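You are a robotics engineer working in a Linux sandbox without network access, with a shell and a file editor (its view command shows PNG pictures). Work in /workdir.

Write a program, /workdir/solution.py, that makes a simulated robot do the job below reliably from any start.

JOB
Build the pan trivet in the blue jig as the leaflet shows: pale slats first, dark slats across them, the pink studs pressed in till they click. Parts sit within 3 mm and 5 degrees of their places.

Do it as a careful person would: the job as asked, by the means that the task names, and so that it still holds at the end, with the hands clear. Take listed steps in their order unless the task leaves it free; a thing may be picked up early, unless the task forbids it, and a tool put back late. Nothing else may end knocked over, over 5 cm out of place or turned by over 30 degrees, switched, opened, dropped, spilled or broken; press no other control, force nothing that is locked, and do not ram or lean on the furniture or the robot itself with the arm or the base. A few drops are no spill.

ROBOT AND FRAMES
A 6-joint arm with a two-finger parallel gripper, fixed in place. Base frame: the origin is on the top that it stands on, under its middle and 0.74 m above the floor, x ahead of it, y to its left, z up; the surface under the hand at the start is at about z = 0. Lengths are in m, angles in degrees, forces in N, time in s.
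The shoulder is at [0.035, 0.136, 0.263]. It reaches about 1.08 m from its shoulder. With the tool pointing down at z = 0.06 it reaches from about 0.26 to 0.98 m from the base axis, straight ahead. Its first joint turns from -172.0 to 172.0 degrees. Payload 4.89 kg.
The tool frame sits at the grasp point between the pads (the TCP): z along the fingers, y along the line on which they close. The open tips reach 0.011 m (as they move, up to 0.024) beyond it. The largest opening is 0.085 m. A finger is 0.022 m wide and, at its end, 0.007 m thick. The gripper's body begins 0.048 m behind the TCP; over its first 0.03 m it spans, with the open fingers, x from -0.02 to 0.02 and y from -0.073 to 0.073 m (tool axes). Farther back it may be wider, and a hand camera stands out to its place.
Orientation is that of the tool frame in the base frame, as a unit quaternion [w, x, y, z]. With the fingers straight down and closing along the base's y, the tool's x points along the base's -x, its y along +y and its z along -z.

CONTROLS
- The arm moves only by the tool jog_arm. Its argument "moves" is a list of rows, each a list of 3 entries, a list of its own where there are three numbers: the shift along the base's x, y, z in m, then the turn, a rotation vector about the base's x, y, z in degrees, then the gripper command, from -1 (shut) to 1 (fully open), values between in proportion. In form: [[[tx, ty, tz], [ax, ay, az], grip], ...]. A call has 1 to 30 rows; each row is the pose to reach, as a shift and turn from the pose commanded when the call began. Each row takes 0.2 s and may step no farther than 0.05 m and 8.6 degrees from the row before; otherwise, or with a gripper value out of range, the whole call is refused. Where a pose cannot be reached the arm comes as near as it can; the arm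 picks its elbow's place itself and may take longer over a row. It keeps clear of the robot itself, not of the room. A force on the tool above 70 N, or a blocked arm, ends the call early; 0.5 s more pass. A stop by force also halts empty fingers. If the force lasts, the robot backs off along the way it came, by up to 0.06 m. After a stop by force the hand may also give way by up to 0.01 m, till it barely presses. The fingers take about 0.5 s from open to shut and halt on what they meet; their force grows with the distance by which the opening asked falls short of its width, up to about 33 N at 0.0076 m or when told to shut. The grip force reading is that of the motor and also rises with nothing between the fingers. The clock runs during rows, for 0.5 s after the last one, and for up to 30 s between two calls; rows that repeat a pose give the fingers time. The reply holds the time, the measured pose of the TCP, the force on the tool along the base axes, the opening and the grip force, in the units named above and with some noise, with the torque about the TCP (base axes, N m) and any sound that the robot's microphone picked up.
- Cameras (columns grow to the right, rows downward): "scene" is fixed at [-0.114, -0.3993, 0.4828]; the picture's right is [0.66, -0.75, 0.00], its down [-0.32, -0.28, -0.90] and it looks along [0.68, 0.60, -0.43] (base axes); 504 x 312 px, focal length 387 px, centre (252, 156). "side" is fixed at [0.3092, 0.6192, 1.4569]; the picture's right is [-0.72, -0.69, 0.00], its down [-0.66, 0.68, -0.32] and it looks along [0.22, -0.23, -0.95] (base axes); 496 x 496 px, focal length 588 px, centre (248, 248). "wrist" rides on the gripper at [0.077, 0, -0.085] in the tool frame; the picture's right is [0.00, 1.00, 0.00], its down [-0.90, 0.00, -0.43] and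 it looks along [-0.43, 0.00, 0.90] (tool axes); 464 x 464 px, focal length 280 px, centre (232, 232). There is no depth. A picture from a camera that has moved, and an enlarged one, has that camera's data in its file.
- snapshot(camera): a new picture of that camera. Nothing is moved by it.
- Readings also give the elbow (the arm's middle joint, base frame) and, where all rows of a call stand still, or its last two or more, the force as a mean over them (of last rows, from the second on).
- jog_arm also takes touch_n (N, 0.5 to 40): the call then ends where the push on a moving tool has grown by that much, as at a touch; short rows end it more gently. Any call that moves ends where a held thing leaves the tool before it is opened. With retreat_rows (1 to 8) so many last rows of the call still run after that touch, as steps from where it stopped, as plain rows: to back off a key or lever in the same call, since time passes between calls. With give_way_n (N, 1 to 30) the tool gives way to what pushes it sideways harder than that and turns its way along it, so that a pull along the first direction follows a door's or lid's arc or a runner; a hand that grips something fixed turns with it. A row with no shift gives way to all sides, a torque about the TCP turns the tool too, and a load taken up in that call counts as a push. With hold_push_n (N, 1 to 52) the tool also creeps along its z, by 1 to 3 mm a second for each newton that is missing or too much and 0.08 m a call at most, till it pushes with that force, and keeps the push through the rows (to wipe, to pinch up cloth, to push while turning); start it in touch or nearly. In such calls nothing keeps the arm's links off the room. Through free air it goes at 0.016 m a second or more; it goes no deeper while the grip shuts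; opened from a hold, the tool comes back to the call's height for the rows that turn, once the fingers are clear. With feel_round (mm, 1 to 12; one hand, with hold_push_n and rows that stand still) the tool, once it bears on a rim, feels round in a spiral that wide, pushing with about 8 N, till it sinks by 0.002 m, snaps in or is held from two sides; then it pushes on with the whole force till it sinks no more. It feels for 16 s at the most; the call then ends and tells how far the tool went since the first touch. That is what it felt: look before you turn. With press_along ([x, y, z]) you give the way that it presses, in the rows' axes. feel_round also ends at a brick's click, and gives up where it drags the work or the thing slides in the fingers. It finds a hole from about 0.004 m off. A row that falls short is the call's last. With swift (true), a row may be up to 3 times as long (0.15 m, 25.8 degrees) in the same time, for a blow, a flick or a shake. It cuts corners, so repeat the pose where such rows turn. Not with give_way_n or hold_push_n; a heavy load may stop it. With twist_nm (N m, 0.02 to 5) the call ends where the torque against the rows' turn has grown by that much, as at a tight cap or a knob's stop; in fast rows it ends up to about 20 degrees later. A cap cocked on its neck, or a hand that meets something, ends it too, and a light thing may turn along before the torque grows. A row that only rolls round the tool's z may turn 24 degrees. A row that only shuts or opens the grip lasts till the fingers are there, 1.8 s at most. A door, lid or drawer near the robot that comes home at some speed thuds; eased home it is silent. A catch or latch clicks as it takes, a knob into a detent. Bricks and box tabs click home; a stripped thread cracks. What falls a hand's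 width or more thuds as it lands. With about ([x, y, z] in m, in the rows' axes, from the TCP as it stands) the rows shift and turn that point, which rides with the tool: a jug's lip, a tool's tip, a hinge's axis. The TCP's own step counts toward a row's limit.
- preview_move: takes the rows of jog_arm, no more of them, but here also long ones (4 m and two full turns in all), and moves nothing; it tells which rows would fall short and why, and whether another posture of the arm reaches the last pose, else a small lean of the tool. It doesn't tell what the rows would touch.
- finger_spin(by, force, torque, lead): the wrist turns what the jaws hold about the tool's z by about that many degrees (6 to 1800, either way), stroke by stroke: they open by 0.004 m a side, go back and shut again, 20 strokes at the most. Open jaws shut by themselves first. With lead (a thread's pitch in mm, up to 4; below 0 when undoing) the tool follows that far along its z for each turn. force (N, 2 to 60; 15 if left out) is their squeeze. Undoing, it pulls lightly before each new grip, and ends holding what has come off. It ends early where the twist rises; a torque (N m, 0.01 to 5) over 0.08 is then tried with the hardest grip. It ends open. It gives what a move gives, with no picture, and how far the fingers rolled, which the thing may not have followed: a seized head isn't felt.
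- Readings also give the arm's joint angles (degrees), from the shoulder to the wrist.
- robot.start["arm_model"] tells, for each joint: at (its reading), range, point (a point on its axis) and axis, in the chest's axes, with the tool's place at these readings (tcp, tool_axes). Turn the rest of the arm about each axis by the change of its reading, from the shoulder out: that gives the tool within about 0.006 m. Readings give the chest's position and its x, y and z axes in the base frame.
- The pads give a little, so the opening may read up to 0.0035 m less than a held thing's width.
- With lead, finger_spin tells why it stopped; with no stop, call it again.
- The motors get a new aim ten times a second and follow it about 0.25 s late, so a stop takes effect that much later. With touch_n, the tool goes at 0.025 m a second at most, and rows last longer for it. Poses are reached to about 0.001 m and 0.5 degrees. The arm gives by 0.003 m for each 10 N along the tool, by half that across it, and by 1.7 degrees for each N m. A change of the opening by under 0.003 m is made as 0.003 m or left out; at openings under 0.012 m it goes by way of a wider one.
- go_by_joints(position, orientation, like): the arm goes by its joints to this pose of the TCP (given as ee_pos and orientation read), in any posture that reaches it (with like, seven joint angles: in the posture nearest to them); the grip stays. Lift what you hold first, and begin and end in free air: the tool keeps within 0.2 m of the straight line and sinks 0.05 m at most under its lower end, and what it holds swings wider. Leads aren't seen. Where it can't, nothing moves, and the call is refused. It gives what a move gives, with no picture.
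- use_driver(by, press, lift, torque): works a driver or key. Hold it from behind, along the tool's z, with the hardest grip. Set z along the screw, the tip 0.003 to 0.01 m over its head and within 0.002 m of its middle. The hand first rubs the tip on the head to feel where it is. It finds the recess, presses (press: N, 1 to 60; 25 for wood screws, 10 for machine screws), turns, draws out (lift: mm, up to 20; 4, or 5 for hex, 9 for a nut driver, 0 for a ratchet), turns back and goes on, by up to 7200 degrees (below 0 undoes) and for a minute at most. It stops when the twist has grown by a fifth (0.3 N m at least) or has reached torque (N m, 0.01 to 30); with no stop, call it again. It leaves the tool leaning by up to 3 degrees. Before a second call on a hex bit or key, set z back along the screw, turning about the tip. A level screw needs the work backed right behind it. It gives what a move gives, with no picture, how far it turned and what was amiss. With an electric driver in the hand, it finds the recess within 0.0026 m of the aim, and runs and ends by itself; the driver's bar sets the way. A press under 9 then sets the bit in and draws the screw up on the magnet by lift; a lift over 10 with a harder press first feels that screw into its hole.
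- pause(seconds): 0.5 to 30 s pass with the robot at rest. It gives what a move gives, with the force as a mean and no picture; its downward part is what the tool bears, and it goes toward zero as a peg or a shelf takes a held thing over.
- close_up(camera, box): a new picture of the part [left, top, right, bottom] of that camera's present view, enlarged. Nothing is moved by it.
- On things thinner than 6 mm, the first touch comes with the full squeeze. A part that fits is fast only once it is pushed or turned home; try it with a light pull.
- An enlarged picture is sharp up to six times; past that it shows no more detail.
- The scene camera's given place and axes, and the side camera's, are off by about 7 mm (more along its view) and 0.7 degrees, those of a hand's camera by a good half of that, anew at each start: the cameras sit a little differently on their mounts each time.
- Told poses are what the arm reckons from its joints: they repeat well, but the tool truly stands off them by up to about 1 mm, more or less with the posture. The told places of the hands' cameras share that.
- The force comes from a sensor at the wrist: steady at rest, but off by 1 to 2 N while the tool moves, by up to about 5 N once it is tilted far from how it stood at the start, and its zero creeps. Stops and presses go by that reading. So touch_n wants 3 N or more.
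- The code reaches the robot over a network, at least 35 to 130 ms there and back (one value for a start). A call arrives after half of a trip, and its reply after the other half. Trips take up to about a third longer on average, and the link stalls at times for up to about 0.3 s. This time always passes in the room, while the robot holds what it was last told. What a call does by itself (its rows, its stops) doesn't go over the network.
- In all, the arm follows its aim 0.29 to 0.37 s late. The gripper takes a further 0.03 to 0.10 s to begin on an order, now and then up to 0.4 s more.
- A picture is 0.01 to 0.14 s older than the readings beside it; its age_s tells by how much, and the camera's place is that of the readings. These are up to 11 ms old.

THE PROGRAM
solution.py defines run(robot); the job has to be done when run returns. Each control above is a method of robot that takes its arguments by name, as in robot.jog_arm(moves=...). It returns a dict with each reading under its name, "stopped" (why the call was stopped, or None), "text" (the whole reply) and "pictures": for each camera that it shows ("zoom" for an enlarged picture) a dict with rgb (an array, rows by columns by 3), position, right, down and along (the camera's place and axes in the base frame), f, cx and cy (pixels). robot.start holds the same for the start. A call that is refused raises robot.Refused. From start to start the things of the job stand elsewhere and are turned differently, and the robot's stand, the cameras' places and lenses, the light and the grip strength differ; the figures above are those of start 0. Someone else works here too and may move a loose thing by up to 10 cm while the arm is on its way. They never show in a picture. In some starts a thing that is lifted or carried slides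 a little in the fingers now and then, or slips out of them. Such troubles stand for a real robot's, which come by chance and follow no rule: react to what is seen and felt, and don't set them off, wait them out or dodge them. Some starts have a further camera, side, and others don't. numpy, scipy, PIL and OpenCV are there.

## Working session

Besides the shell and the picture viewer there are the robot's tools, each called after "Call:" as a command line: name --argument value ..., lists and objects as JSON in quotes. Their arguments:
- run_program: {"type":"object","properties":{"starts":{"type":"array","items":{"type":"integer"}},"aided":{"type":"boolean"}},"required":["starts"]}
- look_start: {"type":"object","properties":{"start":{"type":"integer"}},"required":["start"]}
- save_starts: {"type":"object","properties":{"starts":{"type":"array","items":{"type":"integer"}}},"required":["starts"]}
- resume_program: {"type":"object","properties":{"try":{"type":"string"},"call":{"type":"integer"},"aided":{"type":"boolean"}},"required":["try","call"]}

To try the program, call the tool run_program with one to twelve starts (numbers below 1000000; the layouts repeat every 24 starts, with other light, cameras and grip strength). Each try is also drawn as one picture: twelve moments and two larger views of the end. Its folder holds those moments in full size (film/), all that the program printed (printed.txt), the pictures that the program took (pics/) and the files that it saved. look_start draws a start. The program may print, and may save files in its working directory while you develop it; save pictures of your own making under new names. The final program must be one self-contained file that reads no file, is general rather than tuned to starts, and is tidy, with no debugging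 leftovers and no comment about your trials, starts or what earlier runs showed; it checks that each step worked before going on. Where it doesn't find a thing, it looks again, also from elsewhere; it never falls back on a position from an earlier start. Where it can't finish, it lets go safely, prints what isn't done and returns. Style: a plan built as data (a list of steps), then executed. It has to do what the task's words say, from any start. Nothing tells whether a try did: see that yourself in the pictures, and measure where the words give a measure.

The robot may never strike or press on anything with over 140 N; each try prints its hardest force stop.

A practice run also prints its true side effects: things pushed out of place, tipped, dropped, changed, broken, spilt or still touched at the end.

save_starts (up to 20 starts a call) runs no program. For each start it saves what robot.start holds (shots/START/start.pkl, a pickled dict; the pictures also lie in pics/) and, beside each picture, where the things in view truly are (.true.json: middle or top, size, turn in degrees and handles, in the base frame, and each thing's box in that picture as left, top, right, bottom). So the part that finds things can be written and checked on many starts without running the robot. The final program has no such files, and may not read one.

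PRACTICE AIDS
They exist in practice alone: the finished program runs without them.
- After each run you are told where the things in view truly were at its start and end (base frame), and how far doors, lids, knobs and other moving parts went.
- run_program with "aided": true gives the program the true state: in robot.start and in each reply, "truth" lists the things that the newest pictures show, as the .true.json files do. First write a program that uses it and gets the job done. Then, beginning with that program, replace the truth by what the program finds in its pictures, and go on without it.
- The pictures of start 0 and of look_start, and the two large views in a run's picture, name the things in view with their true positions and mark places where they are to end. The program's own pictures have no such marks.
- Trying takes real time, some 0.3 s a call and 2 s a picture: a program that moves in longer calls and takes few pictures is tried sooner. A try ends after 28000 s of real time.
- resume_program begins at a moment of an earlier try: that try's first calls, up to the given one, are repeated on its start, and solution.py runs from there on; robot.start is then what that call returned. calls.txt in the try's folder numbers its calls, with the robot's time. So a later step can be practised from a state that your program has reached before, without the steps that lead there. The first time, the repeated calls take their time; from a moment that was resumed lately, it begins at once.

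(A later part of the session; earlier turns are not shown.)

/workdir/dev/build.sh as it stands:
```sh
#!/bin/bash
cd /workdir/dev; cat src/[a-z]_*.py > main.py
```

```bash
cd /workdir && sed -n 300,600p dev/src/f_job.py; cat dev/src/g_plan.py; cat dev/hooks.py
```

```text
            arm.straight(pick.tool, 0.004, touch_n=5)
        grasp, arrived = pick.grasp @ inv(pick.tool) @ arm.pose, distance(arm.pose, pick.tool) < 2.5 * MM
        if arrived:
            arm.grip(0)
        if not (arrived and 6 < arm.width < 25):
            self.failed.append(pick.tool)
            part.sure = False
            arm.grip(pick.opening)
            arm.straight(pick.tool @ WAY_IN, 0.02)
            raise Trouble("the fingers did not close on the part" if arrived else "the fingers met something")
        self.loose.remove(part)
        self.held, self.grasp = part, grasp
        arm.follow(np.concatenate([moved(pick.tool, WAY_UP)[None], line(moved(pick.tool, WAY_UP), pick.tool @ WAY_IN, 0.015)]))
        self.check_hold()
        return pick.goal

    def look_in_hand(self):
        """Measures how the held part sits between the fingers."""
        part = self.held
        view = self.picture((self.arm.pose @ inv(self.grasp))[:3, 3], 45) if part.is_stud else self.picture()
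        part.pose = view.tool @ inv(self.grasp)
        doubt, reaches = (np.array(IN_HAND) * 0.6, (40, 20, 8, 4, 3)) if part.is_stud else (IN_HAND, (30, 15, 6, 3, 2))
        pose, share = track([view], part, doubt, reaches, self.parts(), view.tool[:3, :3])
        if share < 0.5:
            raise Trouble("the part in the hand does not look as it should")
        self.grasp = inv(pose) @ view.tool

    def let_go(self):
        """Opens the fingers where the held part is and draws them back; returns the part."""
        arm, part, self.held = self.arm, self.held, None
        part.pose = arm.pose @ inv(self.grasp)
        arm.grip(arm.width + 9)
        arm.straight(arm.aimed() @ WAY_IN, 0.02)
        return part

    def free_spots(self, part, standing=False):
        """Poses in which a part may be left on a bare piece of the table, with a cost for each.

        A stud lies on its side. A slat lies as it does in the trivet, or stands on an end."""
        x, y, spin = grid(np.arange(-400, 401, 40), np.arange(-220, 61, 40), np.arange(0, 360, 30))
        if part.is_stud or standing:
            rest = shift(z=part.size / 2 or HEAD_RADIUS) @ turn("y", -90.0)
        else:
            rest = shift(z=SLAT_HEIGHT / 2)
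        spots = self.jig @ shift(x, y) @ turn("z", spin) @ rest
        things = self.obstacles(without=part) + STAND.grown(110)
        gaps = part.body().at(spots).gap(Boxes(things.frames[1:], things.halves[1:]), cap=0.07)
        costs = 8 * distance(spots, part.pose) + 6 * distance(spots, self.jig) - 80 * (gaps - 0.07)
        good = sorted(np.nonzero(gaps > 0.02)[0], key=costs.__getitem__)
        return spots[good], costs[good]

    def put_down(self, goal, measure):
        """Leaves the held part on the table, if asked after a look at how it sits in the hand."""
        arm = self.arm
        self.travel(moved(goal @ self.grasp, 0.04 * UP))
        if measure:
            self.look_in_hand()
        arm.straight(moved(goal @ self.grasp, 0.012 * UP), 0.02)
        arm.straight(moved(goal @ self.grasp, -2 * MM * UP), 0.0015, touch_n=3)
        self.check_hold()
        part = self.let_go()
        part.sure = measure and not part.is_stud
        self.loose.append(part)

    def restage(self, part):
        """Moves a part to a bare spot, lying so that it can be taken from there for its seat.

        A slat that is not the right way up is stood on its end: then any of its sides can be gripped."""
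        standing = not part.is_stud and part.pose[2, 2] < 0.7
        spots, costs = self.free_spots(part, standing)
        grasps, others = fitting_grasps(part), self.obstacles(without=part)
        wanted = grasps.poses[np.abs(lean_of(spots[:1] @ grasps.poses) - 45 * (standing or part.is_stud)) < 12]
        handy = [i for i, spot in enumerate(spots[:200]) if (clearance(spot @ wanted, hand_boxes(30), others) > MM).mean() > 0.4]
        goal = self.take(part, carrying_grasps, spots[handy[:60]], costs[handy[:60]], 2) if handy else None
        if goal is not None:
            self.put_down(goal, measure=True)
        return goal is not None

    def empty_hand(self):
        """Lifts the hand clear of the table, and puts down what it holds."""
        arm = self.arm
        if arm.pose[2, 3] < 0.1:
            arm.rise(30)
        if self.held and arm.width < 5:
            self.held = None
        if self.held:
            self.held.pose = arm.pose @ inv(self.grasp)
            options = [self.free_spots(self.held, standing) for standing in (False, True)]
            spots, costs = (np.concatenate([option[k][:300] for option in options]) for k in (0, 1))
            tools = spots @ self.grasp
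            costs = costs + self.cost_at(tools, self.obstacles(), 2) + effort(arm.pose, tools) + lean_of(tools) / 10
            if not np.isfinite(costs).any():
                raise Trouble("there is no spot to put the part down")
            self.put_down(spots[costs.argmin()], measure=False)

    def fetch(self, seat, goals, above):
        """Takes the handiest loose part for a seat and returns the one of the goals that it is to go to.

        If the part turns out to lie in the seat already, it stays there and None is returned."""
        parts = [part for part in self.loose if part.kind == seat.kind]
        for part in sorted(parts, key=lambda part: distance(part.pose, goals[0]) - 5 * part.pose[2, 3]):
            for _ in range(3):
                if not part.sure:
                    self.examine(part)
                if lies_in(part, goals[0], above + 2):
                    self.loose.remove(part)
                    self.built[seat] = part
                    return None
                goal = self.take(part, fitting_grasps, goals, 0.0, above)
                if goal is not None:
                    return goal
                if not self.restage(part):
                    break
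        raise Trouble("no part for it can be taken" if parts else "no part for it is in sight")

    # ---- building

    def stand_over(self, top):
        """Brings the shut fingers, pointing down, over a level top; returns their pose for touching it."""
        self.arm.opening = 0
        tools = top @ turn("z", np.arange(0, 360, 90.0)) @ FINGERS_BACK
        tool = tools[(effort(self.arm.pose, tools) + self.cost_at(tools, self.obstacles(), 25)).argmin()]
        self.travel(moved(tool, 0.03 * UP))
        return tool

    def touch_top(self, tool, force):
        """Comes down till the fingertips press with this force; returns how far above the pose they stop (mm)."""
        self.arm.straight(moved(tool, 0.013 * UP), 0.02)
        self.arm.straight(moved(tool, -0.008 * UP), 0.0012, touch_n=force)
        return (self.arm.pose[2, 3] - tool[2, 3]) / MM

    def lower_slat(self, goal, dark):
        """Lowers the held slat into its seat, trying a little to either side if it catches.

        The fingers that hold a dark slat may meet the pale ones once it has entered their notches."""
        arm = self.arm
        self.travel(moved(goal @ self.grasp, 0.032 * UP))
        for x, y in ((0, 0), (1.5, 0), (-1.5, 0), (0, 1.5), (0, -1.5), (3, 0), (-3, 0)):
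            self.look_in_hand()
            tool = goal @ shift(x, y) @ self.grasp
            arm.straight(moved(tool, 0.027 * UP))
            self.check_hold()
            arm.follow(line(moved(tool, 0.027 * UP), moved(tool, -2 * MM * UP), 0.002), touch_n=10)
            self.check_hold()
            if (arm.pose[2, 3] - tool[2, 3]) / MM < (9.6 if dark else 3.5):
                return
            arm.straight(moved(tool, 0.032 * UP), 0.015)
        raise Trouble("the slat does not go into its seat")

    def lay_slat(self, seat):
        """Puts a slat into its seat, presses it down, and feels that it lies at the trivet's height."""
        home, dark = seat.pose(self.jig), seat.colour == "dark"
        if seat not in self.built:
            goal = self.fetch(seat, home @ turn("z", np.array([0.0, 180.0])), 11 if dark else 0)
            if goal is not None:
                self.lower_slat(goal, dark)
                self.built[seat] = self.let_go()
        slat = self.built[seat]
        slat.pose = home
        height = self.touch_top(self.stand_over(home @ shift(0 if dark else PITCH / 2, 0, SLAT_HEIGHT / 2)), 15)
        self.arm.rise(45)
        if abs(height) > 2.2:
            self.unbuild(seat)
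            raise Trouble(f"the slat's top is {height:.1f} mm off the trivet's height")

    def unbuild(self, seat):
        """Counts the part in a seat as loose again."""
        part = self.built.pop(seat)
        part.sure = False
        self.loose.append(part)
        self.done.discard(seat)

    def lower_stud(self, goal):
        """Stands the held stud in its hole, trying a little to either side if the pin catches."""
        arm = self.arm
        self.travel(moved(goal @ self.grasp, 0.03 * UP))
        arm.straight(moved(goal @ self.grasp, 0.014 * UP), 0.01)
        for x, y in ((0, 0), (1.6, 0), (-1.6, 0), (0, 1.6), (0, -1.6), (3.2, 0), (-3.2, 0)):
            self.check_hold()
            self.look_in_hand()
            fingers = max(-hand_boxes(arm.width).at(self.grasp).corners()[:4, :, 2].min() / MM, 0) + 0.5
            if fingers > PIN_LENGTH - 2:
                raise Trouble("the stud has slid too far between the fingers")
            tool = goal @ shift(x, y) @ self.grasp
            arm.straight(moved(tool, 0.012 * UP), 0.01)
            stopped = arm.straight(moved(tool, fingers * MM * UP), 0.001, touch_n=4)
            self.check_hold()
            if not stopped or (arm.pose[2, 3] - tool[2, 3]) / MM < PIN_LENGTH - 2.2:
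                return
            arm.straight(moved(tool, 0.014 * UP), 0.01)
        raise Trouble("the stud's pin does not find the hole")

    def press_in_stud(self, seat):
        """Sets a stud into its hole, on the dark slat as that was seen to lie, and presses it till it clicks."""
        arm, carrier = self.arm, Seat("dark", LONG, seat.x, 0)
        hole = self.built[carrier].pose @ inv(carrier.pose(self.jig)) @ seat.pose(self.jig)
        clicks = arm.clicks
        if seat not in self.built:
            goal = self.fetch(seat, hole @ turn("z", np.arange(0, 360, 15.0)), 7)
            if goal is not None:
                self.lower_stud(goal)
                self.built[seat] = self.let_go()
        stud = self.built[seat]
        stud.pose = hole
        tool = self.stand_over(hole @ shift(z=HEAD_HEIGHT))
        view = self.picture(hole[:3, 3], 50)
        pose, share = track([view], stud.at(moved(hole, MM * UP)), (2, 2, 2, 5, 5, 5), (24, 12, 6, 3), self.parts(stud))
        if share < 0.6 or not lies_in(stud.at(pose), hole, 7):
            self.unbuild(seat)
            raise Trouble("the stud does not stand in its hole")
        self.touch_top(tool, 4)
        rest, pushed = arm.reply["force"][2], 0
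        while arm.clicks == clicks and arm.reply["force"][2] - rest < 52 and pushed < 27:
            arm.rise(-3, 0.0015)
            pushed += 3
        arm.rise(45 + pushed)
        if arm.clicks == clicks:
            raise Trouble("no click was heard")

    def inspect(self):
        """Looks at the trivet from above and makes sure that each part lies in its place."""
        self.arm.opening = FULL_OPENING
        views = [self.picture() for facing in (0, 90) if self.go_and_see(self.jig[:3, 3], 290, heading(self.jig) + facing)]
        amiss = []
        for seat, part in self.built.items():
            home = seat.pose(self.jig)
            pose, share = track(views, part.at(home), np.array(RESTING) / 3, (4, 2, 2), self.parts(part))
            if share > 0.4 and lies_in(part.at(pose), home, 2):
                part.pose = pose
            else:
                amiss.append(seat)
        for seat in amiss:
            self.unbuild(seat)
        if amiss:
            raise Trouble("not in place: " + ", ".join(map(str, amiss)))

    def withdraw(self):
        """Leaves the hand empty and well above the work. What cannot be put aside is set down where it is."""
        arm = self.arm
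        try:
            self.empty_hand()
        except Trouble:
            if self.held:
                arm.straight(moved(arm.aimed(), -arm.pose[2, 3] * UP), 0.004, touch_n=4)
                self.let_go()
        arm.rise(max(120 - arm.pose[2, 3] / MM, 0))


# ---------------------------------------------------------------- the plan

PALE_SEATS = [Seat("pale", LONG, 0, y) for y in (0, 40, -40)] + [Seat("pale", SHORT, 0, y) for y in (80, -80)]
DARK_SEATS = [Seat("dark", LONG, x, 0) for x in (0, 40, -40)] + [Seat("dark", SHORT, x, 0) for x in (80, -80)]
STUD_SEATS = [Seat("pink", 0, x, y) for y in (60, -60) for x in (0, 40, -40)]


@dataclass(frozen=True)
class Step:
    """One step of the job. It counts as done while its seat, or else its name, is in the job's `done`."""
    name: str
    action: Callable
    seat: Seat = None
    needed_by_later_steps: bool = True
    tries: int = 6

    @property
    def result(self):
        return self.seat or self.name

    def carry_out(self, job):
        self.action(job, *[self.seat] if self.seat else [])
        job.done.add(self.result)


FIND_PARTS = Step("find the loose parts", Job.survey, tries=12)
PLAN = [Step("find the jig", Job.find_jig),
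        Step("map the table", Job.map_room),
        FIND_PARTS,
        *[Step(f"lay the {seat}", Job.lay_slat, seat) for seat in PALE_SEATS],
        Step("check the pale slats", Job.inspect),
        *[Step(f"lay the {seat}", Job.lay_slat, seat) for seat in DARK_SEATS],
        Step("check the dark slats", Job.inspect),
        *[Step(f"press in the {seat}", Job.press_in_stud, seat, needed_by_later_steps=False) for seat in STUD_SEATS],
        Step("check the trivet", Job.inspect)]


def next_step(job, failures):
    """The first step that is not done and has tries left, unless one that it needs has been given up."""
    for step in PLAN:
        if step.result not in job.done:
            if failures[step] < step.tries:
                return step
            if step.needed_by_later_steps:
                break
    return None


def run(robot):
    job, failures = Job(robot, PALE_SEATS + DARK_SEATS + STUD_SEATS), Counter()
    while step := next_step(job, failures):
        try:
            step.carry_out(job)
        except (Trouble, robot.Refused) as trouble:
            print(f"{step.name}: {trouble}")
            failures[step] += 1
            job.done.discard(FIND_PARTS.result)
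    job.withdraw()
    left = [step.name for step in PLAN if step.result not in job.done]
    print("not done: " + "; ".join(left) if left else "the trivet is built")
# development hooks: logs pictures, fits and calls
import pickle,time,sys,traceback
import main as M
from main import *
np.set_printoptions(precision=1,suppress=True,linewidth=200)
LOG=[]; OUT=None; T0=time.time()
def say(*a): print(*a,file=OUT,flush=True)
def six(T): return np.r_[T[:3,3]*1000,np.degrees(rotation_vector(T[:3,:3]))]
def who(n=2): 
    f=sys._getframe(n); o=[]
    while f and len(o)<3:
        if f.f_code.co_filename.endswith('main.py') and f.f_code.co_name not in('follow','straight','<lambda>'): o.append(f.f_code.co_name)
        f=f.f_back
    return '<'.join(o)
JOB=[None]
RESUME=None
def install():
    global OUT; OUT=open('trace.txt','w')
    J=M.Job; init=J.__init__
    def i2(s,*a):
        JOB[0]=s
        if not RESUME: return init(s,*a)
        run,call=RESUME; d=pickle.loads(pickle.load(open(f'/workdir/runs/{run}/states.pkl','rb'))[call]); CALLS[0]=call
        arm=M.Arm.__new__(M.Arm); arm.__dict__.update(d['arm'],robot=a[0]); s.__dict__.update(d,robot=a[0],arm=arm)
    J.__init__=i2
    vi=M.View.__init__
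    def v2(s,eye,pic,p,w):
        vi(s,eye,pic,p,w); s.idx=len(LOG); LOG.append(dict(tag=who(),pic=pic,p=np.array(p),w=w,fits=[],truth=TRUTH[0]))
    M.View.__init__=v2
    tr=M.track
    def t2(views,part,*a,**k):
        P,q=tr(views,part,*a,**k); w=who()
        for v in views: LOG[v.idx]['fits'].append((part.colour,part.size,part.pose.copy(),P,q,w))
        if 'list_parts' not in w and not w.startswith(('locate_','inspect')): say('    track',views[0].idx,w,part.colour,part.size,'d',six(inv(part.pose)@P),'q%.2f'%q,'at',(inv(JOB[0].jig)@P)[:3,3]*1000)
        return P,q
    M.track=t2
    lh=J.look_in_hand
    def lh2(s):
        lh(s)
        if TRUTH[0] and s.held.is_stud:
            P=s.arm.pose@inv(s.grasp); mid=place(P,np.array([0,0,.001])); T=[t for t in TRUTH[0] if 'stud' in t['name']]
            if T:
                t=min(T,key=lambda t:length(np.array(t['centre'])-mid)); R=s.jig[:3,:3]
                o='      TRUE-est stud (jig axes) %s tilt %s toolx %s'%((np.array(t['centre'])-mid)@R*1000,t.get('tilt'),s.arm.pose[:3,2]@R)
                D=[t for t in TRUTH[0] if 'long dark' in t['name']]
                for seat,p in s.built.items():
                    if seat.kind==('dark',210) and abs(place(inv(s.jig),mid)[0]*1000-seat.x)<10 and D:
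                        t=min(D,key=lambda t:length(np.array(t['centre'])-p.pose[:3,3])); o+=' slat %s'%((np.array(t['centre'])-p.pose[:3,3])@R*1000)
                say(o)
    J.look_in_hand=lh2
    fo=M.Arm.follow
    def f2(s,poses,**kw):
        r=fo(s,poses,**kw); w=who()
        if r or kw or w.startswith('grip') or 'heard' in s.reply['text'] or w.startswith('rise<fit_stud'):
            say('    t%.0f'%s.reply['time_s'],w,'err',(s.pose-poses[-1])[:3,3]*1000,'F',np.array(s.reply['force']),'w%.1f'%s.width,(r or '')[:70],s.reply['text'].partition('heard:')[2].partition('\n')[0])
        return r
    M.Arm.follow=f2
    ch=J.choose
    def c2(s,part,*a,**k):
        t=time.time(); p=ch(s,part,*a,**k)
        if p is None: say('    choose None',part.colour,(inv(s.jig)@part.pose)[:3,3]*1000)
        else: say('    choose',part.colour,'open',p.opening,'lean %.0f/%.0f'%(np.degrees(np.arccos(np.clip(-p.tool[2,2],-1,1))),np.degrees(np.arccos(np.clip(-(p.goal@p.grasp)[2,2],-1,1)))),'camup %.1f'%p.tool[2,0],'tip',place(p.grasp,np.array([0,0,.0237]))*1000,'t%.1f'%(time.time()-t))
        return p
    J.choose=c2
    lp=J.list_parts
    def l2(s,views):
        lp(s,views); say('    parts',[v.idx for v in views],' '.join('%s%d(%.0f,%.0f,%.0f)%d'%(p.colour[:2],p.size,*((inv(s.jig)@p.pose)[:3,3]*1000),p.sure) for p in s.loose))
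    J.list_parts=l2
    tv=J.travel
    def tv2(s,goal):
        try: tv(s,goal)
        except M.Trouble as e:
            say('    TRAVEL',e,'goal',six(goal),'is',six(s.arm.pose),'ang %.1f'%angle(goal,s.arm.pose),'q',solve_arm(goal[None])[0][0],s.arm.reply['text'][:900].replace('\n',' | ')); raise
    J.travel=tv2
    ex=J.examine
    def ex2(s,p):
        ex(s,p); say('    examined',len(LOG)-1,p.kind,six(inv(s.jig)@p.pose),'z',p.pose[2,:3],p.sure)
    J.examine=ex2
    ins=J.inspect
    def in2(s):
        try: ins(s)
        finally: say('    inspect',len(LOG)-1,' '.join('%s(%.1f,%.1f)%.2f'%(c[:2],*(inv(P0)@P)[:2,3]*1000,q) for c,_,P0,P,q,w in LOG[-1]['fits']))
    J.inspect=in2
    co=M.Step.carry_out
    def co2(st,job):
        say('STEP',st.name,'t%.0f real%.0f'%(job.arm.reply['time_s'],time.time()-T0),'call',CALLS[0])
        d=dict(job.__dict__); d.pop('robot'); d['views']=[]; d['arm']={k:v for k,v in job.arm.__dict__.items() if k!='robot'}; d['lens']={k:(v if k!='rgb' else v*0) for k,v in d['lens'].items()}
        STATES[CALLS[0]]=pickle.dumps(d)
        try: co(st,job)
        except Exception as e: say('TROUBLE',e,'call',CALLS[0]); raise
    M.Step.carry_out=co2
CALLS=[0]; TRUTH=[None]; STATES={}
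class Count:
    def __init__(s,r): s.r=r
    def __getattr__(s,n):
        a=getattr(s.r,n)
        if n in('jog_arm','snapshot','close_up','pause','preview_move'):
            def f(**k):
                CALLS[0]+=1; r=a(**k); TRUTH[0]=r.get('truth'); return r
            return f
        return a
def run(robot):
    install()
    try: M.run(Count(robot))
    finally:
        j=JOB[0]; say('END t%.0f real%.0f'%(j.arm.reply['time_s'],time.time()-T0),'mount',six(inv(CAMERA)@j.eye.mount))
        pickle.dump(STATES,open('states.pkl','wb')); pickle.dump(LOG,open('log.pkl','wb')); pickle.dump(dict(jig=j.jig,mount=j.eye.mount,tint=j.eye.tint,room=(j.room.frames,j.room.halves),tall=(j.tall.frames,j.tall.halves)),open('state.pkl','wb'))
```

```bash
cd /workdir && dev/build.sh && ls runs | tail -8 && grep -n "stud" runs/016_start22/trace.txt | head -5 && sed -n '/press in the stud at (0, 60)/,$p' runs/016_start22/trace.txt | head -120 | cut -c1-220
```

```text
015_start1
015_start2
015_start22
015_start5
016_start0
016_start1
016_start2
016_start22
107:STEP press in the stud at (0, 60) t399 real297 call 200
108:    track 39 settle_stud<examine<fetch pink 0 d [ 0.  -0.   0.   0.1 -0.  -0. ] q1.00 at [-84.  147.4   7.5]
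111:    track 40 take<fetch<press_in_stud pink 0 d [ 0.   0.2  0.5 -0.2  0.1 -0. ] q0.93 at [-83.6 147.5   7.6]
113:    t410 take<fetch<press_in_stud err [0.3 0.3 0.4] F [-0.2 -0.7 -0.1] w29.9  
115:    track 41 look_in_hand<lower_stud<press_in_stud pink 0 d [-0.2 -0.2 -0.2  0.1 -0.9 -0. ] q0.67 at [ 0.7 59.8 47.6]
STEP press in the stud at (0, 60) t399 real297 call 200
    track 39 settle_stud<examine<fetch pink 0 d [ 0.  -0.   0.   0.1 -0.  -0. ] q1.00 at [-84.  147.4   7.5]
    examined 39 ('pink', 0) [ -84.   147.4    7.5 -104.6  -37.3 -104.5] z [ 1.  0. -0.] True
    choose pink open 30 lean 30/60 camup 0.5 tip [-0.8  0.   6. ] t0.0
    track 40 take<fetch<press_in_stud pink 0 d [ 0.   0.2  0.5 -0.2  0.1 -0. ] q0.93 at [-83.6 147.5   7.6]
    choose pink open 30 lean 30/60 camup 0.5 tip [-0.8  0.   6. ] t0.0
    t410 take<fetch<press_in_stud err [0.3 0.3 0.4] F [-0.2 -0.7 -0.1] w29.9  
    t412 grip<take<fetch err [-0.1  0.  -0.1] F [-0.1 -0.5  0.2] w13.9  
    track 41 look_in_hand<lower_stud<press_in_stud pink 0 d [-0.2 -0.2 -0.2  0.1 -0.9 -0. ] q0.67 at [ 0.7 59.8 47.6]
    t424 lower_stud<press_in_stud<carry_out err [ 0.2 -0.2  3.6] F [-1.2  0.   2.6] w15.0 stopped in row 8: the force on the tool changed by as much as was aske 
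    track 42 look_in_hand<lower_stud<press_in_stud pink 0 d [-0.2 -0.  -0.   0.1 -0.8 -0. ] q0.73 at [ 1.5 59.5 48.4]
    t429 lower_stud<press_in_stud<carry_out err [ 0.2 -0.5  4.2] F [-1.   1.7  5.7] w15.0 stopped in row 8: the force on the tool changed by as much as was aske 
    track 43 look_in_hand<lower_stud<press_in_stud pink 0 d [-0.3 -0.1 -0.   0.1 -0.8 -0. ] q0.70 at [ 0.7 58.9 47.2]
    t434 lower_stud<press_in_stud<carry_out err [0.7 0.2 3.9] F [-0.2  0.3  3.7] w15.0 stopped in row 9: the force on the tool changed by as much as was aske 
    track 44 look_in_hand<lower_stud<press_in_stud pink 0 d [ 0.2 -0.   0.   0.1  0.4 -0. ] q0.68 at [ 1.8 58.7 48.2]
    t439 lower_stud<press_in_stud<carry_out err [ 0.  -0.4 -0.1] F [-1.   0.4  2.7] w15.0  
    t441 grip<let_go<press_in_stud err [0. 0. 0.] F [-1.2  0.4  2.7] w24.5  
    track 45 press_in_stud<carry_out<run pink 0 d [-1.2 -0.7  1.  -0.4  0.2  0.3] q1.00 at [-0.3 59.1 36.1]
    t451 touch_top<press_in_stud<carry_out err [1.2 0.4 9.4] F [-0.5  0.2  1.1] w0.0 stopped in row 13: the force on the tool changed by as much as was ask 
    t456 rise<press_in_stud<carry_out err [-0.2  0.   1.9] F [-2.5  1.8 19.4] w0.0   snap
STEP press in the stud at (40, 60) t458 real347 call 235
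    track 46 settle_stud<examine<fetch pink 0 d [-0.   0.   0.  -0.  -0.1  0. ] q1.00 at [  70.4 -158.1    7.5]
    examined 46 ('pink', 0) [  70.4 -158.1    7.5 -102.8  -39.6 -102.7] z [ 1.  0. -0.] True
    choose pink open 30 lean 45/45 camup -0.7 tip [1.5 0.  4.3] t0.0
    track 47 take<fetch<press_in_stud pink 0 d [-0.2 -0.  -0.8 -0.1  0.1  0. ] q1.00 at [  69.9 -158.5    7.3]
    choose pink open 30 lean 45/45 camup -0.7 tip [1.5 0.  4.3] t0.0
    t468 take<fetch<press_in_stud err [0.5 0.  0.7] F [ 0.1 -0.2  0.1] w29.9  
    t470 grip<take<fetch err [0.  0.1 0. ] F [ 0.1 -0.2  0.2] w14.3  
    track 48 look_in_hand<lower_stud<press_in_stud pink 0 d [ 0.1  0.1 -2.3  0.1 -2.5 -0. ] q0.87 at [41.6 59.9 45.2]
    t482 lower_stud<press_in_stud<carry_out err [-0.   0.   2.8] F [ 0.8  1.8 -0.8] w14.3 stopped in row 12: the force on the tool changed by as much as was ask 
    t484 grip<let_go<press_in_stud err [0. 0. 0.] F [ 0.5  2.  -0.6] w23.5  
    track 49 press_in_stud<carry_out<run pink 0 d [-0.5 -3.5  0.7  2.9 -0.5 -0.3] q0.50 at [40.5 56.2 35.7]
TROUBLE the stud does not stand in its hole call 252
STEP find the loose parts t488 real371 call 252
    parts [50, 51, 52, 53, 54] pi0(261,-100,17)0 pi0(-218,95,7)0 pi0(42,55,39)0 pi0(423,42,7)0 pi0(-504,-100,7)0
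STEP press in the stud at (40, 60) t506 real382 call 263
    track 55 settle_stud<examine<fetch pink 0 d [ 1.  -0.9 -0.1  0.  -0.   1.4] q0.57 at [40.9 55.6 44.1]
    examined 55 ('pink', 0) [ 41.3  54.4  68.5 169.  -56.5   7.8] z [ 0.1  0.  -1. ] False
    choose None pink [41.3 54.4 68.5]
    choose None pink [41.3 54.4 68.5]
    track 56 settle_stud<examine<fetch pink 0 d [-0.1  0.   0.6  0.   0.   0.2] q1.00 at [ 260.4 -100.4   12.6]
    examined 56 ('pink', 0) [ 260.4 -100.4   12.6    0.1   -0.   153.1] z [0. 0. 1.] True
    choose pink open 30 lean 0/0 camup 0.0 tip [0. 0. 2.] t0.2
    track 57 take<fetch<press_in_stud pink 0 d [ 0.  -0.  -0.2  0.   0.2  0.2] q1.00 at [ 260.4 -100.4   12.4]
    choose pink open 30 lean 0/0 camup -0.0 tip [0. 0. 2.] t0.3
    t521 take<fetch<press_in_stud err [0.2 0.2 0.9] F [-0.4  0.1  0.3] w29.9  
    t522 grip<take<fetch err [0.  0.  0.1] F [-0.6  0.1  0.6] w14.3  
    track 58 look_in_hand<lower_stud<press_in_stud pink 0 d [ 0.  0.  0. -0. -0. -0.] q0.00 at [43.2 60.5 53.1]
TROUBLE the part in the hand does not look as it should call 276
STEP find the loose parts t529 real401 call 276
TROUBLE there is no spot to put the part down call 277
STEP find the loose parts t530 real402 call 277
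TROUBLE there is no spot to put the part down call 277
STEP find the loose parts t530 real402 call 277
TROUBLE there is no spot to put the part down call 277
STEP find the loose parts t530 real402 call 277
TROUBLE there is no spot to put the part down call 277
STEP find the loose parts t530 real402 call 277
TROUBLE there is no spot to put the part down call 277
STEP find the loose parts t530 real403 call 277
TROUBLE there is no spot to put the part down call 277
STEP find the loose parts t530 real403 call 277
TROUBLE there is no spot to put the part down call 277
STEP find the loose parts t530 real403 call 277
TROUBLE there is no spot to put the part down call 277
STEP find the loose parts t530 real403 call 277
TROUBLE there is no spot to put the part down call 277
STEP find the loose parts t530 real403 call 277
TROUBLE there is no spot to put the part down call 277
STEP find the loose parts t530 real403 call 277
TROUBLE there is no spot to put the part down call 277
STEP find the loose parts t530 real403 call 277
TROUBLE there is no spot to put the part down call 277
    t534 withdraw<run err [ 0.4 -0.2 80.1] F [-0.3 -0.1  0.6] w14.3 stopped in row 9: the force on the tool changed by as much as was aske 
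    t536 grip<let_go<withdraw err [0. 0. 0.] F [-0.4  0.  -0.4] w22.8  
END t538 real409 mount [ 3.5  2.8 -2.2 -0.3  0.   0.1]
```

Call:
run_program --starts '[22,0]' --aided true

```text
start 22: the program ran to its end; ended at 816 s after 459 calls; force stops 0; side effects: none; picture: runs/017_start22/film.png
truly, at the start (base frame, m): long pale slat middle [0.538, -0.003, 0.011], turned 41.0 degrees; short pale slat middle [0.439, -0.041, 0.011], turned 45.0 degrees; long pale slat middle [0.447, 0.06, 0.011], turned 43.0 degrees; long pale slat middle [0.395, 0.073, 0.011], turned 46.0 degrees; short pale slat middle [0.374, 0.17, 0.011], turned -130.0 degrees; short dark slat middle [0.702, -0.302, 0.011], turned 36.0 degrees; long dark slat middle [0.782, -0.315, 0.011], turned 47.0 degrees; long dark slat middle [0.832, -0.336, 0.011], turned 38.0 degrees; short dark slat middle [0.827, -0.41, 0.011], turned 45.0 degrees; long dark slat middle [0.917, -0.378, 0.011], turned 43.0 degrees; silicone stud middle [0.164, 0.099, 0.008], turned 91.0 degrees; silicone stud middle [0.505, 0.035, 0.008], turned 15.0 degrees; silicone stud middle [0.53, -0.349, 0.008], turned 177.0 degrees; silicone stud middle [0.637, -0.024, 0.008], turned 174.0 degrees; silicone stud middle [0.704, -0.442, 0.013], turned -45.0 degrees; silicone stud middle [0.92, -0.457, 0.008], turned -40.0 degrees
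truly, at the end (base frame, m): long pale slat middle [0.591, -0.187, 0.023], turned -45.0 degrees; short pale slat middle [0.647, -0.131, 0.023], turned -45.0 degrees; long pale slat middle [0.619, -0.159, 0.023], turned -45.0 degrees; long pale slat middle [0.562, -0.216, 0.023], turned -45.0 degrees; short pale slat middle [0.534, -0.244, 0.023], turned 134.0 degrees; short dark slat middle [0.647, -0.244, 0.023], turned 45.0 degrees; long dark slat middle [0.591, -0.187, 0.023], turned 45.0 degrees; long dark slat middle [0.619, -0.216, 0.023], turned 45.0 degrees; short dark slat middle [0.534, -0.131, 0.023], turned 45.0 degrees; long dark slat middle [0.562, -0.159, 0.023], turned 45.0 degrees; silicone stud middle [0.164, 0.099, 0.008], turned 91.0 degrees; silicone stud middle [0.505, 0.035, 0.008], turned 15.0 degrees; silicone stud middle [0.655, -0.178, 0.041], turned -47.0 degrees; silicone stud middle [0.633, -0.144, 0.035], turned -137.0 degrees; silicone stud middle [0.704, -0.442, 0.013], turned -45.0 degrees; silicone stud middle [0.92, -0.457, 0.008], turned -40.0 degrees
press in the stud at (0, 60): the stud's pin does not find the hole
press in the stud at (0, 60): the stud's pin does not find the hole
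press in the stud at (40, 60): the stud's pin does not find the hole
press in the stud at (40, 60): the stud's pin does not find the hole
find the loose parts: there is no spot to put the part down
find the loose parts: there is no spot to put the part down
find the loose parts: there is no spot to put the part down
find the loose parts: there is no spot to put the part down
find the loose parts: there is no spot to put the part down
find the loose parts: there is no spot to put the part down
find the loose parts: there is no spot to put the part down
find the loose parts: there is no spot to put the part down
find the loose parts: there is no spot to put the part down
find the loose parts: there is no spot to put the part down
find the loose parts: there is no spot to put the part down
find the loose parts: there is no spot to put the part down
not done: find the loose parts; press in the stud at (40, 60); press in the stud at (-40, 60); press in the stud at (0, -60); press in the stud at (40, -60); press in the stud at (-40, -60); check the trivet

start 0: the program ran to its end; ended at 1208 s after 698 calls; force stops 0; side effects: none; picture: runs/017_start0/film.png
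truly, at the start (base frame, m): long pale slat middle [0.787, 0.313, 0.011], turned -51.0 degrees; short pale slat middle [0.819, 0.356, 0.011], turned -47.0 degrees; long pale slat middle [0.859, 0.379, 0.011], turned -49.0 degrees; long pale slat middle [0.843, 0.603, 0.011], turned 141.0 degrees; short pale slat middle [0.903, 0.441, 0.011], turned -24.0 degrees; short dark slat middle [0.525, 0.074, 0.011], turned -50.0 degrees; long dark slat middle [0.511, 0.019, 0.011], turned -48.0 degrees; long dark slat middle [0.489, -0.028, 0.011], turned -40.0 degrees; short dark slat middle [0.405, -0.024, 0.011], turned -54.0 degrees; long dark slat middle [0.363, -0.058, 0.011], turned -50.0 degrees; silicone stud middle [0.742, 0.58, 0.008], turned -143.0 degrees; silicone stud middle [0.631, 0.467, 0.008], turned -47.0 degrees; silicone stud middle [0.78, 0.256, 0.008], turned 166.0 degrees; silicone stud middle [0.576, 0.337, 0.008], turned 177.0 degrees; silicone stud middle [0.379, 0.082, 0.008], turned 103.0 degrees; silicone stud middle [0.356, -0.164, 0.008], turned -13.0 degrees
truly, at the end (base frame, m): long pale slat middle [0.626, 0.223, 0.023], turned -135.0 degrees; short pale slat middle [0.683, 0.166, 0.023], turned -135.0 degrees; long pale slat middle [0.654, 0.195, 0.023], turned -135.0 degrees; long pale slat middle [0.598, 0.251, 0.023], turned 45.0 degrees; short pale slat middle [0.57, 0.28, 0.023], turned -135.0 degrees; short dark slat middle [0.57, 0.166, 0.023], turned -45.0 degrees; long dark slat middle [0.626, 0.223, 0.023], turned -45.0 degrees; long dark slat middle [0.598, 0.195, 0.023], turned -45.0 degrees; short dark slat middle [0.683, 0.279, 0.023], turned -45.0 degrees; long dark slat middle [0.655, 0.251, 0.023], turned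 -45.0 degrees; silicone stud middle [0.556, 0.237, 0.035], turned -80.0 degrees; silicone stud middle [0.697, 0.209, 0.035], turned -152.0 degrees; silicone stud middle [0.641, 0.152, 0.035], turned -138.0 degrees; silicone stud middle [0.668, 0.181, 0.035], turned 146.0 degrees; silicone stud middle [0.584, 0.266, 0.035], turned 131.0 degrees; silicone stud middle [0.613, 0.294, 0.035], turned 124.0 degrees
lay the short pale slat at (0, -80): the part is not where it was
lay the short dark slat at (-80, 0): the slat does not go into its seat
press in the stud at (0, 60): the part in the hand does not look as it should
press in the stud at (0, 60): the stud's pin does not find the hole
press in the stud at (-40, -60): the stud's pin does not find the hole
press in the stud at (-40, -60): the stud's pin does not find the hole
the trivet is built
```

```bash
cd /workdir && sed -n '/press in the stud at (0, 60)/,$p' runs/017_start22/trace.txt | grep -v "^STEP find\|no spot" | head -110 | cut -c1-200
```

```text
STEP press in the stud at (0, 60) t426 real317 call 212
    track 42 settle_stud<examine<fetch pink 0 d [ 0.  0. -0. -0. -0. -0.] q0.98 at [-84.1 147.3   7.5]
    examined 42 ('pink', 0) [ -84.1  147.3    7.5 -104.6  -37.3 -104.6] z [ 1.  0. -0.] True
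    choose pink open 30 lean 30/60 camup 0.5 tip [-0.8  0.   6. ] t0.0
    track 43 take<fetch<press_in_stud pink 0 d [ 0.1  0.2  0.5 -0.1  0.1  0. ] q0.92 at [-83.6 147.4   7.6]
    choose pink open 30 lean 30/60 camup 0.5 tip [-0.8  0.   6. ] t0.0
    t437 take<fetch<press_in_stud err [0.4 0.1 0.2] F [-0.4 -0.2  0.1] w29.9  
    t438 grip<take<fetch err [-0.1  0.   0. ] F [-0.2  0.   0. ] w13.9  
    track 44 look_in_hand<lower_stud<press_in_stud pink 0 d [-0.5 -0.2 -0.  -0.  -1.8 -0. ] q0.63 at [ 0.9 59.8 48.8]
      TRUE-est stud (jig axes) [-0.2  0.4  0.3] tilt 1 toolx [ 0.6 -0.6 -0.5] slat [-0.2 -0.   0. ]
    t451 lower_stud<press_in_stud<carry_out err [-0.1  0.   2.6] F [-1.5  0.2  3.2] w15.0 stopped in row 10: the force on the tool changed by as much as was ask 
    track 45 look_in_hand<lower_stud<press_in_stud pink 0 d [-0.1  0.  -0.  -0.  -0.6  0. ] q0.60 at [-0.  59.9 48.5]
      TRUE-est stud (jig axes) [-0.7  0.3  0.5] tilt 2 toolx [ 0.6 -0.6 -0.5] slat [-0.2 -0.   0. ]
    t456 lower_stud<press_in_stud<carry_out err [ 0.3 -0.2  4.1] F [-1.  -0.1  3. ] w15.0 stopped in row 7: the force on the tool changed by as much as was aske 
    track 46 look_in_hand<lower_stud<press_in_stud pink 0 d [-0.  -0.   0.   0.   0.1 -0. ] q0.62 at [-1.3 61.2 47.5]
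      TRUE-est stud (jig axes) [-0.8  0.3  0.5] tilt 2 toolx [ 0.6 -0.6 -0.5] slat [-0.2 -0.   0. ]
    t461 lower_stud<press_in_stud<carry_out err [-0.2  0.   3. ] F [-0.7  0.2  2.3] w15.0 stopped in row 8: the force on the tool changed by as much as was aske 
    track 47 look_in_hand<lower_stud<press_in_stud pink 0 d [-0.   0.  -0.  -0.  -0.2 -0. ] q0.62 at [ 0.7 58.9 47.4]
      TRUE-est stud (jig axes) [-0.7  0.5  0.6] tilt 2 toolx [ 0.6 -0.6 -0.5] slat [ 0.5 -0.8  0. ]
    t466 lower_stud<press_in_stud<carry_out err [1.2 0.2 3.5] F [-0.6  0.4  2.9] w15.0 stopped in row 9: the force on the tool changed by as much as was aske 
    track 48 look_in_hand<lower_stud<press_in_stud pink 0 d [ 0.1 -0.  -0.  -0.  -0.1 -0. ] q0.60 at [-1.8 59.1 48.1]
      TRUE-est stud (jig axes) [ 0.4  0.3 -0.1] tilt 2 toolx [ 0.6 -0.6 -0.5] slat [-0.2 -0.   0. ]
    t471 lower_stud<press_in_stud<carry_out err [-0.1  0.8  4.2] F [-0.8  0.2  3.4] w15.0 stopped in row 8: the force on the tool changed by as much as was aske 
    track 49 look_in_hand<lower_stud<press_in_stud pink 0 d [-0.1  0.   0.  -0.1 -0.   0. ] q0.57 at [ 0.5 60.9 48.1]
      TRUE-est stud (jig axes) [ 0.2  0.7 -0.1] tilt 2 toolx [ 0.6 -0.6 -0.5] slat [-0.2 -0.   0. ]
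    t475 lower_stud<press_in_stud<carry_out err [ 0.4 -0.3  4.4] F [-0.8  0.   3.4] w15.0 stopped in row 7: the force on the tool changed by as much as was aske 
    track 50 look_in_hand<lower_stud<press_in_stud pink 0 d [-0.1  0.   0.   0.   0.1 -0. ] q0.59 at [-2.4 62.4 47.5]
      TRUE-est stud (jig axes) [-0.4 -0.1  0.5] tilt 2 toolx [ 0.6 -0.6 -0.5] slat [-0.2 -0.   0. ]
    t480 lower_stud<press_in_stud<carry_out err [0.7 0.2 4.5] F [-1.1  0.7  3.3] w15.0 stopped in row 7: the force on the tool changed by as much as was aske 
TROUBLE the stud's pin does not find the hole call 250
    t491 put_down<empty_hand<survey err [-0.3 -0.   1.4] F [-0.1  0.4  0.3] w15.0 stopped in row 11: the force on the tool changed by as much as was ask 
    t492 grip<let_go<put_down err [0. 0. 0.] F [ 0.   0.5 -0.5] w24.5  
    parts [51, 52, 53, 54, 55] pi0(204,21,7)0 pi0(261,-100,17)0 pi0(74,-155,7)0 pi0(-218,95,7)0 pi0(423,43,7)0 pi0(-503,-101,7)0
STEP press in the stud at (0, 60) t513 real387 call 266
    track 56 settle_stud<examine<fetch pink 0 d [-0.   0.   0.  -0.1 -0.1 -0. ] q1.00 at [201.7  22.2   7.5]
    examined 56 ('pink', 0) [201.7  22.2   7.5 110.3 -29.7 110.2] z [ 1.  0. -0.] True
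    choose pink open 30 lean 38/52 camup 0.6 tip [0.5 0.  5.2] t0.0
    track 57 take<fetch<press_in_stud pink 0 d [-0.2 -0.3  0.1  0.  -0.   0. ] q1.00 at [201.9  22.5   7.3]
    choose pink open 30 lean 38/52 camup 0.6 tip [0.5 0.  5.2] t0.0
    t525 take<fetch<press_in_stud err [ 0.3 -0.3  0.2] F [ 0.2  0.7 -1.4] w30.3  
    t526 grip<take<fetch err [0. 0. 0.] F [ 0.3  0.8 -1.5] w14.3  
    track 58 look_in_hand<lower_stud<press_in_stud pink 0 d [-1.  -0.2 -0.   0.3 -1.1 -0.1] q0.86 at [ 1.  59.9 47.5]
      TRUE-est stud (jig axes) [-1.   1.   0.5] tilt 0 toolx [ 0.6 -0.6 -0.6] slat [-0.2 -0.   0. ]
    t537 lower_stud<press_in_stud<carry_out err [-0.  -0.2  3.1] F [-0.8 -0.7  2.9] w15.0 stopped in row 8: the force on the tool changed by as much as was aske 
    track 59 look_in_hand<lower_stud<press_in_stud pink 0 d [ 0.4  0.   0.   0.2 -0.2 -0.1] q0.86 at [-0.5 60.1 48. ]
      TRUE-est stud (jig axes) [-0.9  0.8  0. ] tilt 1 toolx [ 0.6 -0.6 -0.6] slat [-0.2 -0.   0. ]
    t542 lower_stud<press_in_stud<carry_out err [ 0.1 -0.3  3.8] F [-0.8 -0.1  3.1] w15.0 stopped in row 8: the force on the tool changed by as much as was aske 
    track 60 look_in_hand<lower_stud<press_in_stud pink 0 d [ 0.7  0.   0.1 -0.2  1.2  0. ] q0.76 at [-2.3 60.6 48.2]
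      TRUE-est stud (jig axes) [ 0.2  0.9 -0.1] tilt 1 toolx [ 0.6 -0.6 -0.6] slat [-0.2 -0.   0. ]
    t547 lower_stud<press_in_stud<carry_out err [-0.1  0.7  2.5] F [-1.   0.3  2.1] w15.0 stopped in row 9: the force on the tool changed by as much as was aske 
    track 61 look_in_hand<lower_stud<press_in_stud pink 0 d [-0.4  0.  -0.1  0.1 -1.4 -0. ] q0.83 at [ 1.3 58.2 48.6]
      TRUE-est stud (jig axes) [-0.6  0.6  0.4] tilt 0 toolx [ 0.6 -0.6 -0.6] slat [-0.2 -0.   0. ]
    t552 lower_stud<press_in_stud<carry_out err [0.9 0.1 2.4] F [-0.8 -0.4  1.8] w15.0 stopped in row 10: the force on the tool changed by as much as was ask 
    track 62 look_in_hand<lower_stud<press_in_stud pink 0 d [-0.2  0.  -0.   0.1  0.1 -0. ] q0.93 at [-1.2 58.8 48.6]
      TRUE-est stud (jig axes) [-0.2  0.6  0.4] tilt 2 toolx [ 0.6 -0.6 -0.6] slat [-0.2 -0.   0. ]
    t557 lower_stud<press_in_stud<carry_out err [-0.1  0.4  3.4] F [-1.1 -1.1  2.8] w15.0 stopped in row 9: the force on the tool changed by as much as was aske 
    track 63 look_in_hand<lower_stud<press_in_stud pink 0 d [ 0. -0.  0.  0. -0. -0.] q0.87 at [ 0.1 62.1 48.7]
      TRUE-est stud (jig axes) [-0.   0.2  0.4] tilt 1 toolx [ 0.6 -0.6 -0.6] slat [-0.2 -0.   0. ]
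    t562 lower_stud<press_in_stud<carry_out err [0.5 0.2 4.1] F [-0.7  0.1  2.4] w15.0 stopped in row 8: the force on the tool changed by as much as was aske 
    track 64 look_in_hand<lower_stud<press_in_stud pink 0 d [-0.1 -0.   0.   0.1 -0.  -0. ] q0.86 at [-2.4 61.5 47.6]
      TRUE-est stud (jig axes) [-0.4  0.8  0.4] tilt 1 toolx [ 0.6 -0.6 -0.6] slat [-0.2 -0.   0. ]
    t567 lower_stud<press_in_stud<carry_out err [0.6 0.4 4.1] F [-0.6  0.3  2.4] w15.0 stopped in row 7: the force on the tool changed by as much as was aske 
TROUBLE the stud's pin does not find the hole call 304
    t578 put_down<empty_hand<survey err [ 0.2 -0.5  1. ] F [-0.1  1.1  1.1] w15.0  
    t580 grip<let_go<put_down err [-0.1  0.1 -1. ] F [ 0.4  1.3 -1.3] w24.5  
    parts [65, 66, 67, 68, 69] pi0(261,-99,17)0 pi0(200,18,7)0 pi0(74,-155,7)0 pi0(-218,95,7)0 pi0(-503,-100,7)0 pi0(423,43,7)0
STEP press in the stud at (0, 60) t599 real463 call 320
    track 70 settle_stud<examine<fetch pink 0 d [-0.  -0.   0.   0.1 -0.1 -0. ] q1.00 at [198.8  19.6   7.5]
    examined 70 ('pink', 0) [198.8  19.6   7.5  90.6 -52.6  90.5] z [ 1.  0. -0.] True
    choose pink open 30 lean 45/45 camup 0.7 tip [1.5 0.  4.3] t0.0
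    track 71 take<fetch<press_in_stud pink 0 d [-0.3  0.1  0.5  0.   0.  -0. ] q1.00 at [199.   19.1   7.2]
    choose pink open 30 lean 45/45 camup 0.7 tip [1.5 0.  4.3] t0.0
    t610 take<fetch<press_in_stud err [-0.3  0.  -1. ] F [ 0.4  1.4 -1.5] w30.3  
    t612 grip<take<fetch err [ 0.  -0.2  0.4] F [ 0.3  1.3 -0.3] w14.3  
    track 72 look_in_hand<lower_stud<press_in_stud pink 0 d [-0.4  0.2 -0.3  0.2  0.2 -0.1] q0.85 at [ 0.6 60.  47.2]
      TRUE-est stud (jig axes) [ 0.8 -0.6 -0.2] tilt 1 toolx [ 0.   0.7 -0.7] slat [-0.2 -0.   0. ]
    t627 lower_stud<press_in_stud<carry_out err [ 0.2 -0.5  4.5] F [ 0.5  1.9 -0.4] w15.0 stopped in row 8: the force on the tool changed by as much as was aske 
    track 73 look_in_hand<lower_stud<press_in_stud pink 0 d [-0.  -0.  -0.   0.1  0.  -0. ] q0.87 at [-0.5 60.8 48.1]
      TRUE-est stud (jig axes) [ 0.6 -0.  -1.1] tilt 0 toolx [-0.   0.7 -0.7] slat [-0.2 -0.   0. ]
    t632 lower_stud<press_in_stud<carry_out err [ 0.  -0.3  5. ] F [ 0.7  2.1 -0.8] w15.0 stopped in row 7: the force on the tool changed by as much as was aske 
    track 74 look_in_hand<lower_stud<press_in_stud pink 0 d [-0. -0. -0.  0.  0. -0.] q0.87 at [ 0.3 58.5 47.7]
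      TRUE-est stud (jig axes) [-0.3 -0.5 -0.7] tilt 0 toolx [-0.   0.7 -0.7] slat [-0.2 -0.   0. ]
    t637 lower_stud<press_in_stud<carry_out err [0.2 0.2 5.2] F [ 0.5  1.5 -0.2] w15.0 stopped in row 7: the force on the tool changed by as much as was aske 
    track 75 look_in_hand<lower_stud<press_in_stud pink 0 d [ 0. -0.  0. -0. -0. -0.] q0.87 at [-0.9 62.9 47.5]
      TRUE-est stud (jig axes) [ 0.9 -0.6 -0.5] tilt 0 toolx [-0.   0.7 -0.7] slat [-0.2 -0.   0. ]
    t641 lower_stud<press_in_stud<carry_out err [-0.2 -0.6  5.1] F [ 0.7  1.8 -0.3] w15.0 stopped in row 8: the force on the tool changed by as much as was aske 
    track 76 look_in_hand<lower_stud<press_in_stud pink 0 d [ 0.  0.  0. -0. -0. -0.] q0.85 at [ 1.1 60.3 47.8]
      TRUE-est stud (jig axes) [ 0.4 -0.9 -0.8] tilt 0 toolx [-0.   0.7 -0.7] slat [-0.2 -0.   0. ]
    t647 lower_stud<press_in_stud<carry_out err [0.7 0.3 1.1] F [1.4 0.6 1. ] w15.0  
    t648 grip<let_go<press_in_stud err [-0.3  0.3 -1.1] F [ 0.3  1.7 -0.6] w24.5  
    track 77 press_in_stud<carry_out<run pink 0 d [-1.   0.2  0.9  0.9 -0.1 -0.5] q0.98 at [-1.1 60.3 35.9]
    t657 touch_top<press_in_stud<carry_out err [ 0.1 -0.7  9.4] F [ 0.2 -0.1  0.8] w0.0 stopped in row 12: the force on the tool changed by as much as was ask 
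    t661 rise<press_in_stud<carry_out err [ 0.2 -0.3  1.9] F [-4.6  2.2 19.5] w0.0   snap
STEP press in the stud at (40, 60) t663 real527 call 360
    track 78 settle_stud<examine<fetch pink 0 d [-0.1  0.   0.   0.  -0.1 -0. ] q0.99 at [  70.2 -157.7    7.5]
    examined 78 ('pink', 0) [  70.2 -157.7    7.5 -102.8  -39.6 -102.7] z [ 1.  0. -0.] True
    choose pink open 30 lean 45/45 camup 0.7 tip [1.5 0.  4.3] t0.0
    track 79 take<fetch<press_in_stud pink 0 d [-0.4  0.2  0.3 -0.1 -0.3 -0. ] q1.00 at [  70.6 -157.7    7.1]
    choose pink open 30 lean 45/45 camup 0.7 tip [1.5 0.  4.3] t0.0
    t673 take<fetch<press_in_stud err [-0.4  0.3  0.8] F [-0.5 -0.3  0. ] w29.9  
    t674 grip<take<fetch err [0. 0. 0.] F [-0.5 -0.2  0. ] w14.3  
    track 80 look_in_hand<lower_stud<press_in_stud pink 0 d [-0.7 -0.3 -0.4  0.3 -0.1 -0.1] q0.96 at [40.3 60.2 46.5]
      TRUE-est stud (jig axes) [ 0.1 -1.4 -0.5] tilt 0 toolx [-0.   0.7 -0.7] slat [-0.8 -0.5  0. ]
    t686 lower_stud<press_in_stud<carry_out err [0.1 0.5 3.5] F [ 0.4  1.6 -0.3] w14.3 stopped in row 8: the force on the tool changed by as much as was aske 
    track 81 look_in_hand<lower_stud<press_in_stud pink 0 d [-0.1 -0.  -0.   0.2  0.  -0.1] q0.94 at [40.9 59.7 47.9]
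      TRUE-est stud (jig axes) [ 0.2 -1.6 -0.9] tilt 0 toolx [-0.   0.7 -0.7] slat [-0.8 -0.5  0. ]
    t691 lower_stud<press_in_stud<carry_out err [-0.  -0.4  4.5] F [0.6 1.9 0.2] w14.3 stopped in row 6: the force on the tool changed by as much as was aske 
    track 82 look_in_hand<lower_stud<press_in_stud pink 0 d [-0.1 -0.  -0.   0.1  0.  -0. ] q0.96 at [40.7 58.3 47.8]
      TRUE-est stud (jig axes) [ 0.3 -1.7 -0.8] tilt 0 toolx [-0.   0.7 -0.7] slat [-0.8 -0.5  0. ]
    t696 lower_stud<press_in_stud<carry_out err [ 0.2 -0.1  3.8] F [ 0.   1.5 -1. ] w14.3 stopped in row 8: the force on the tool changed by as much as was aske 
```

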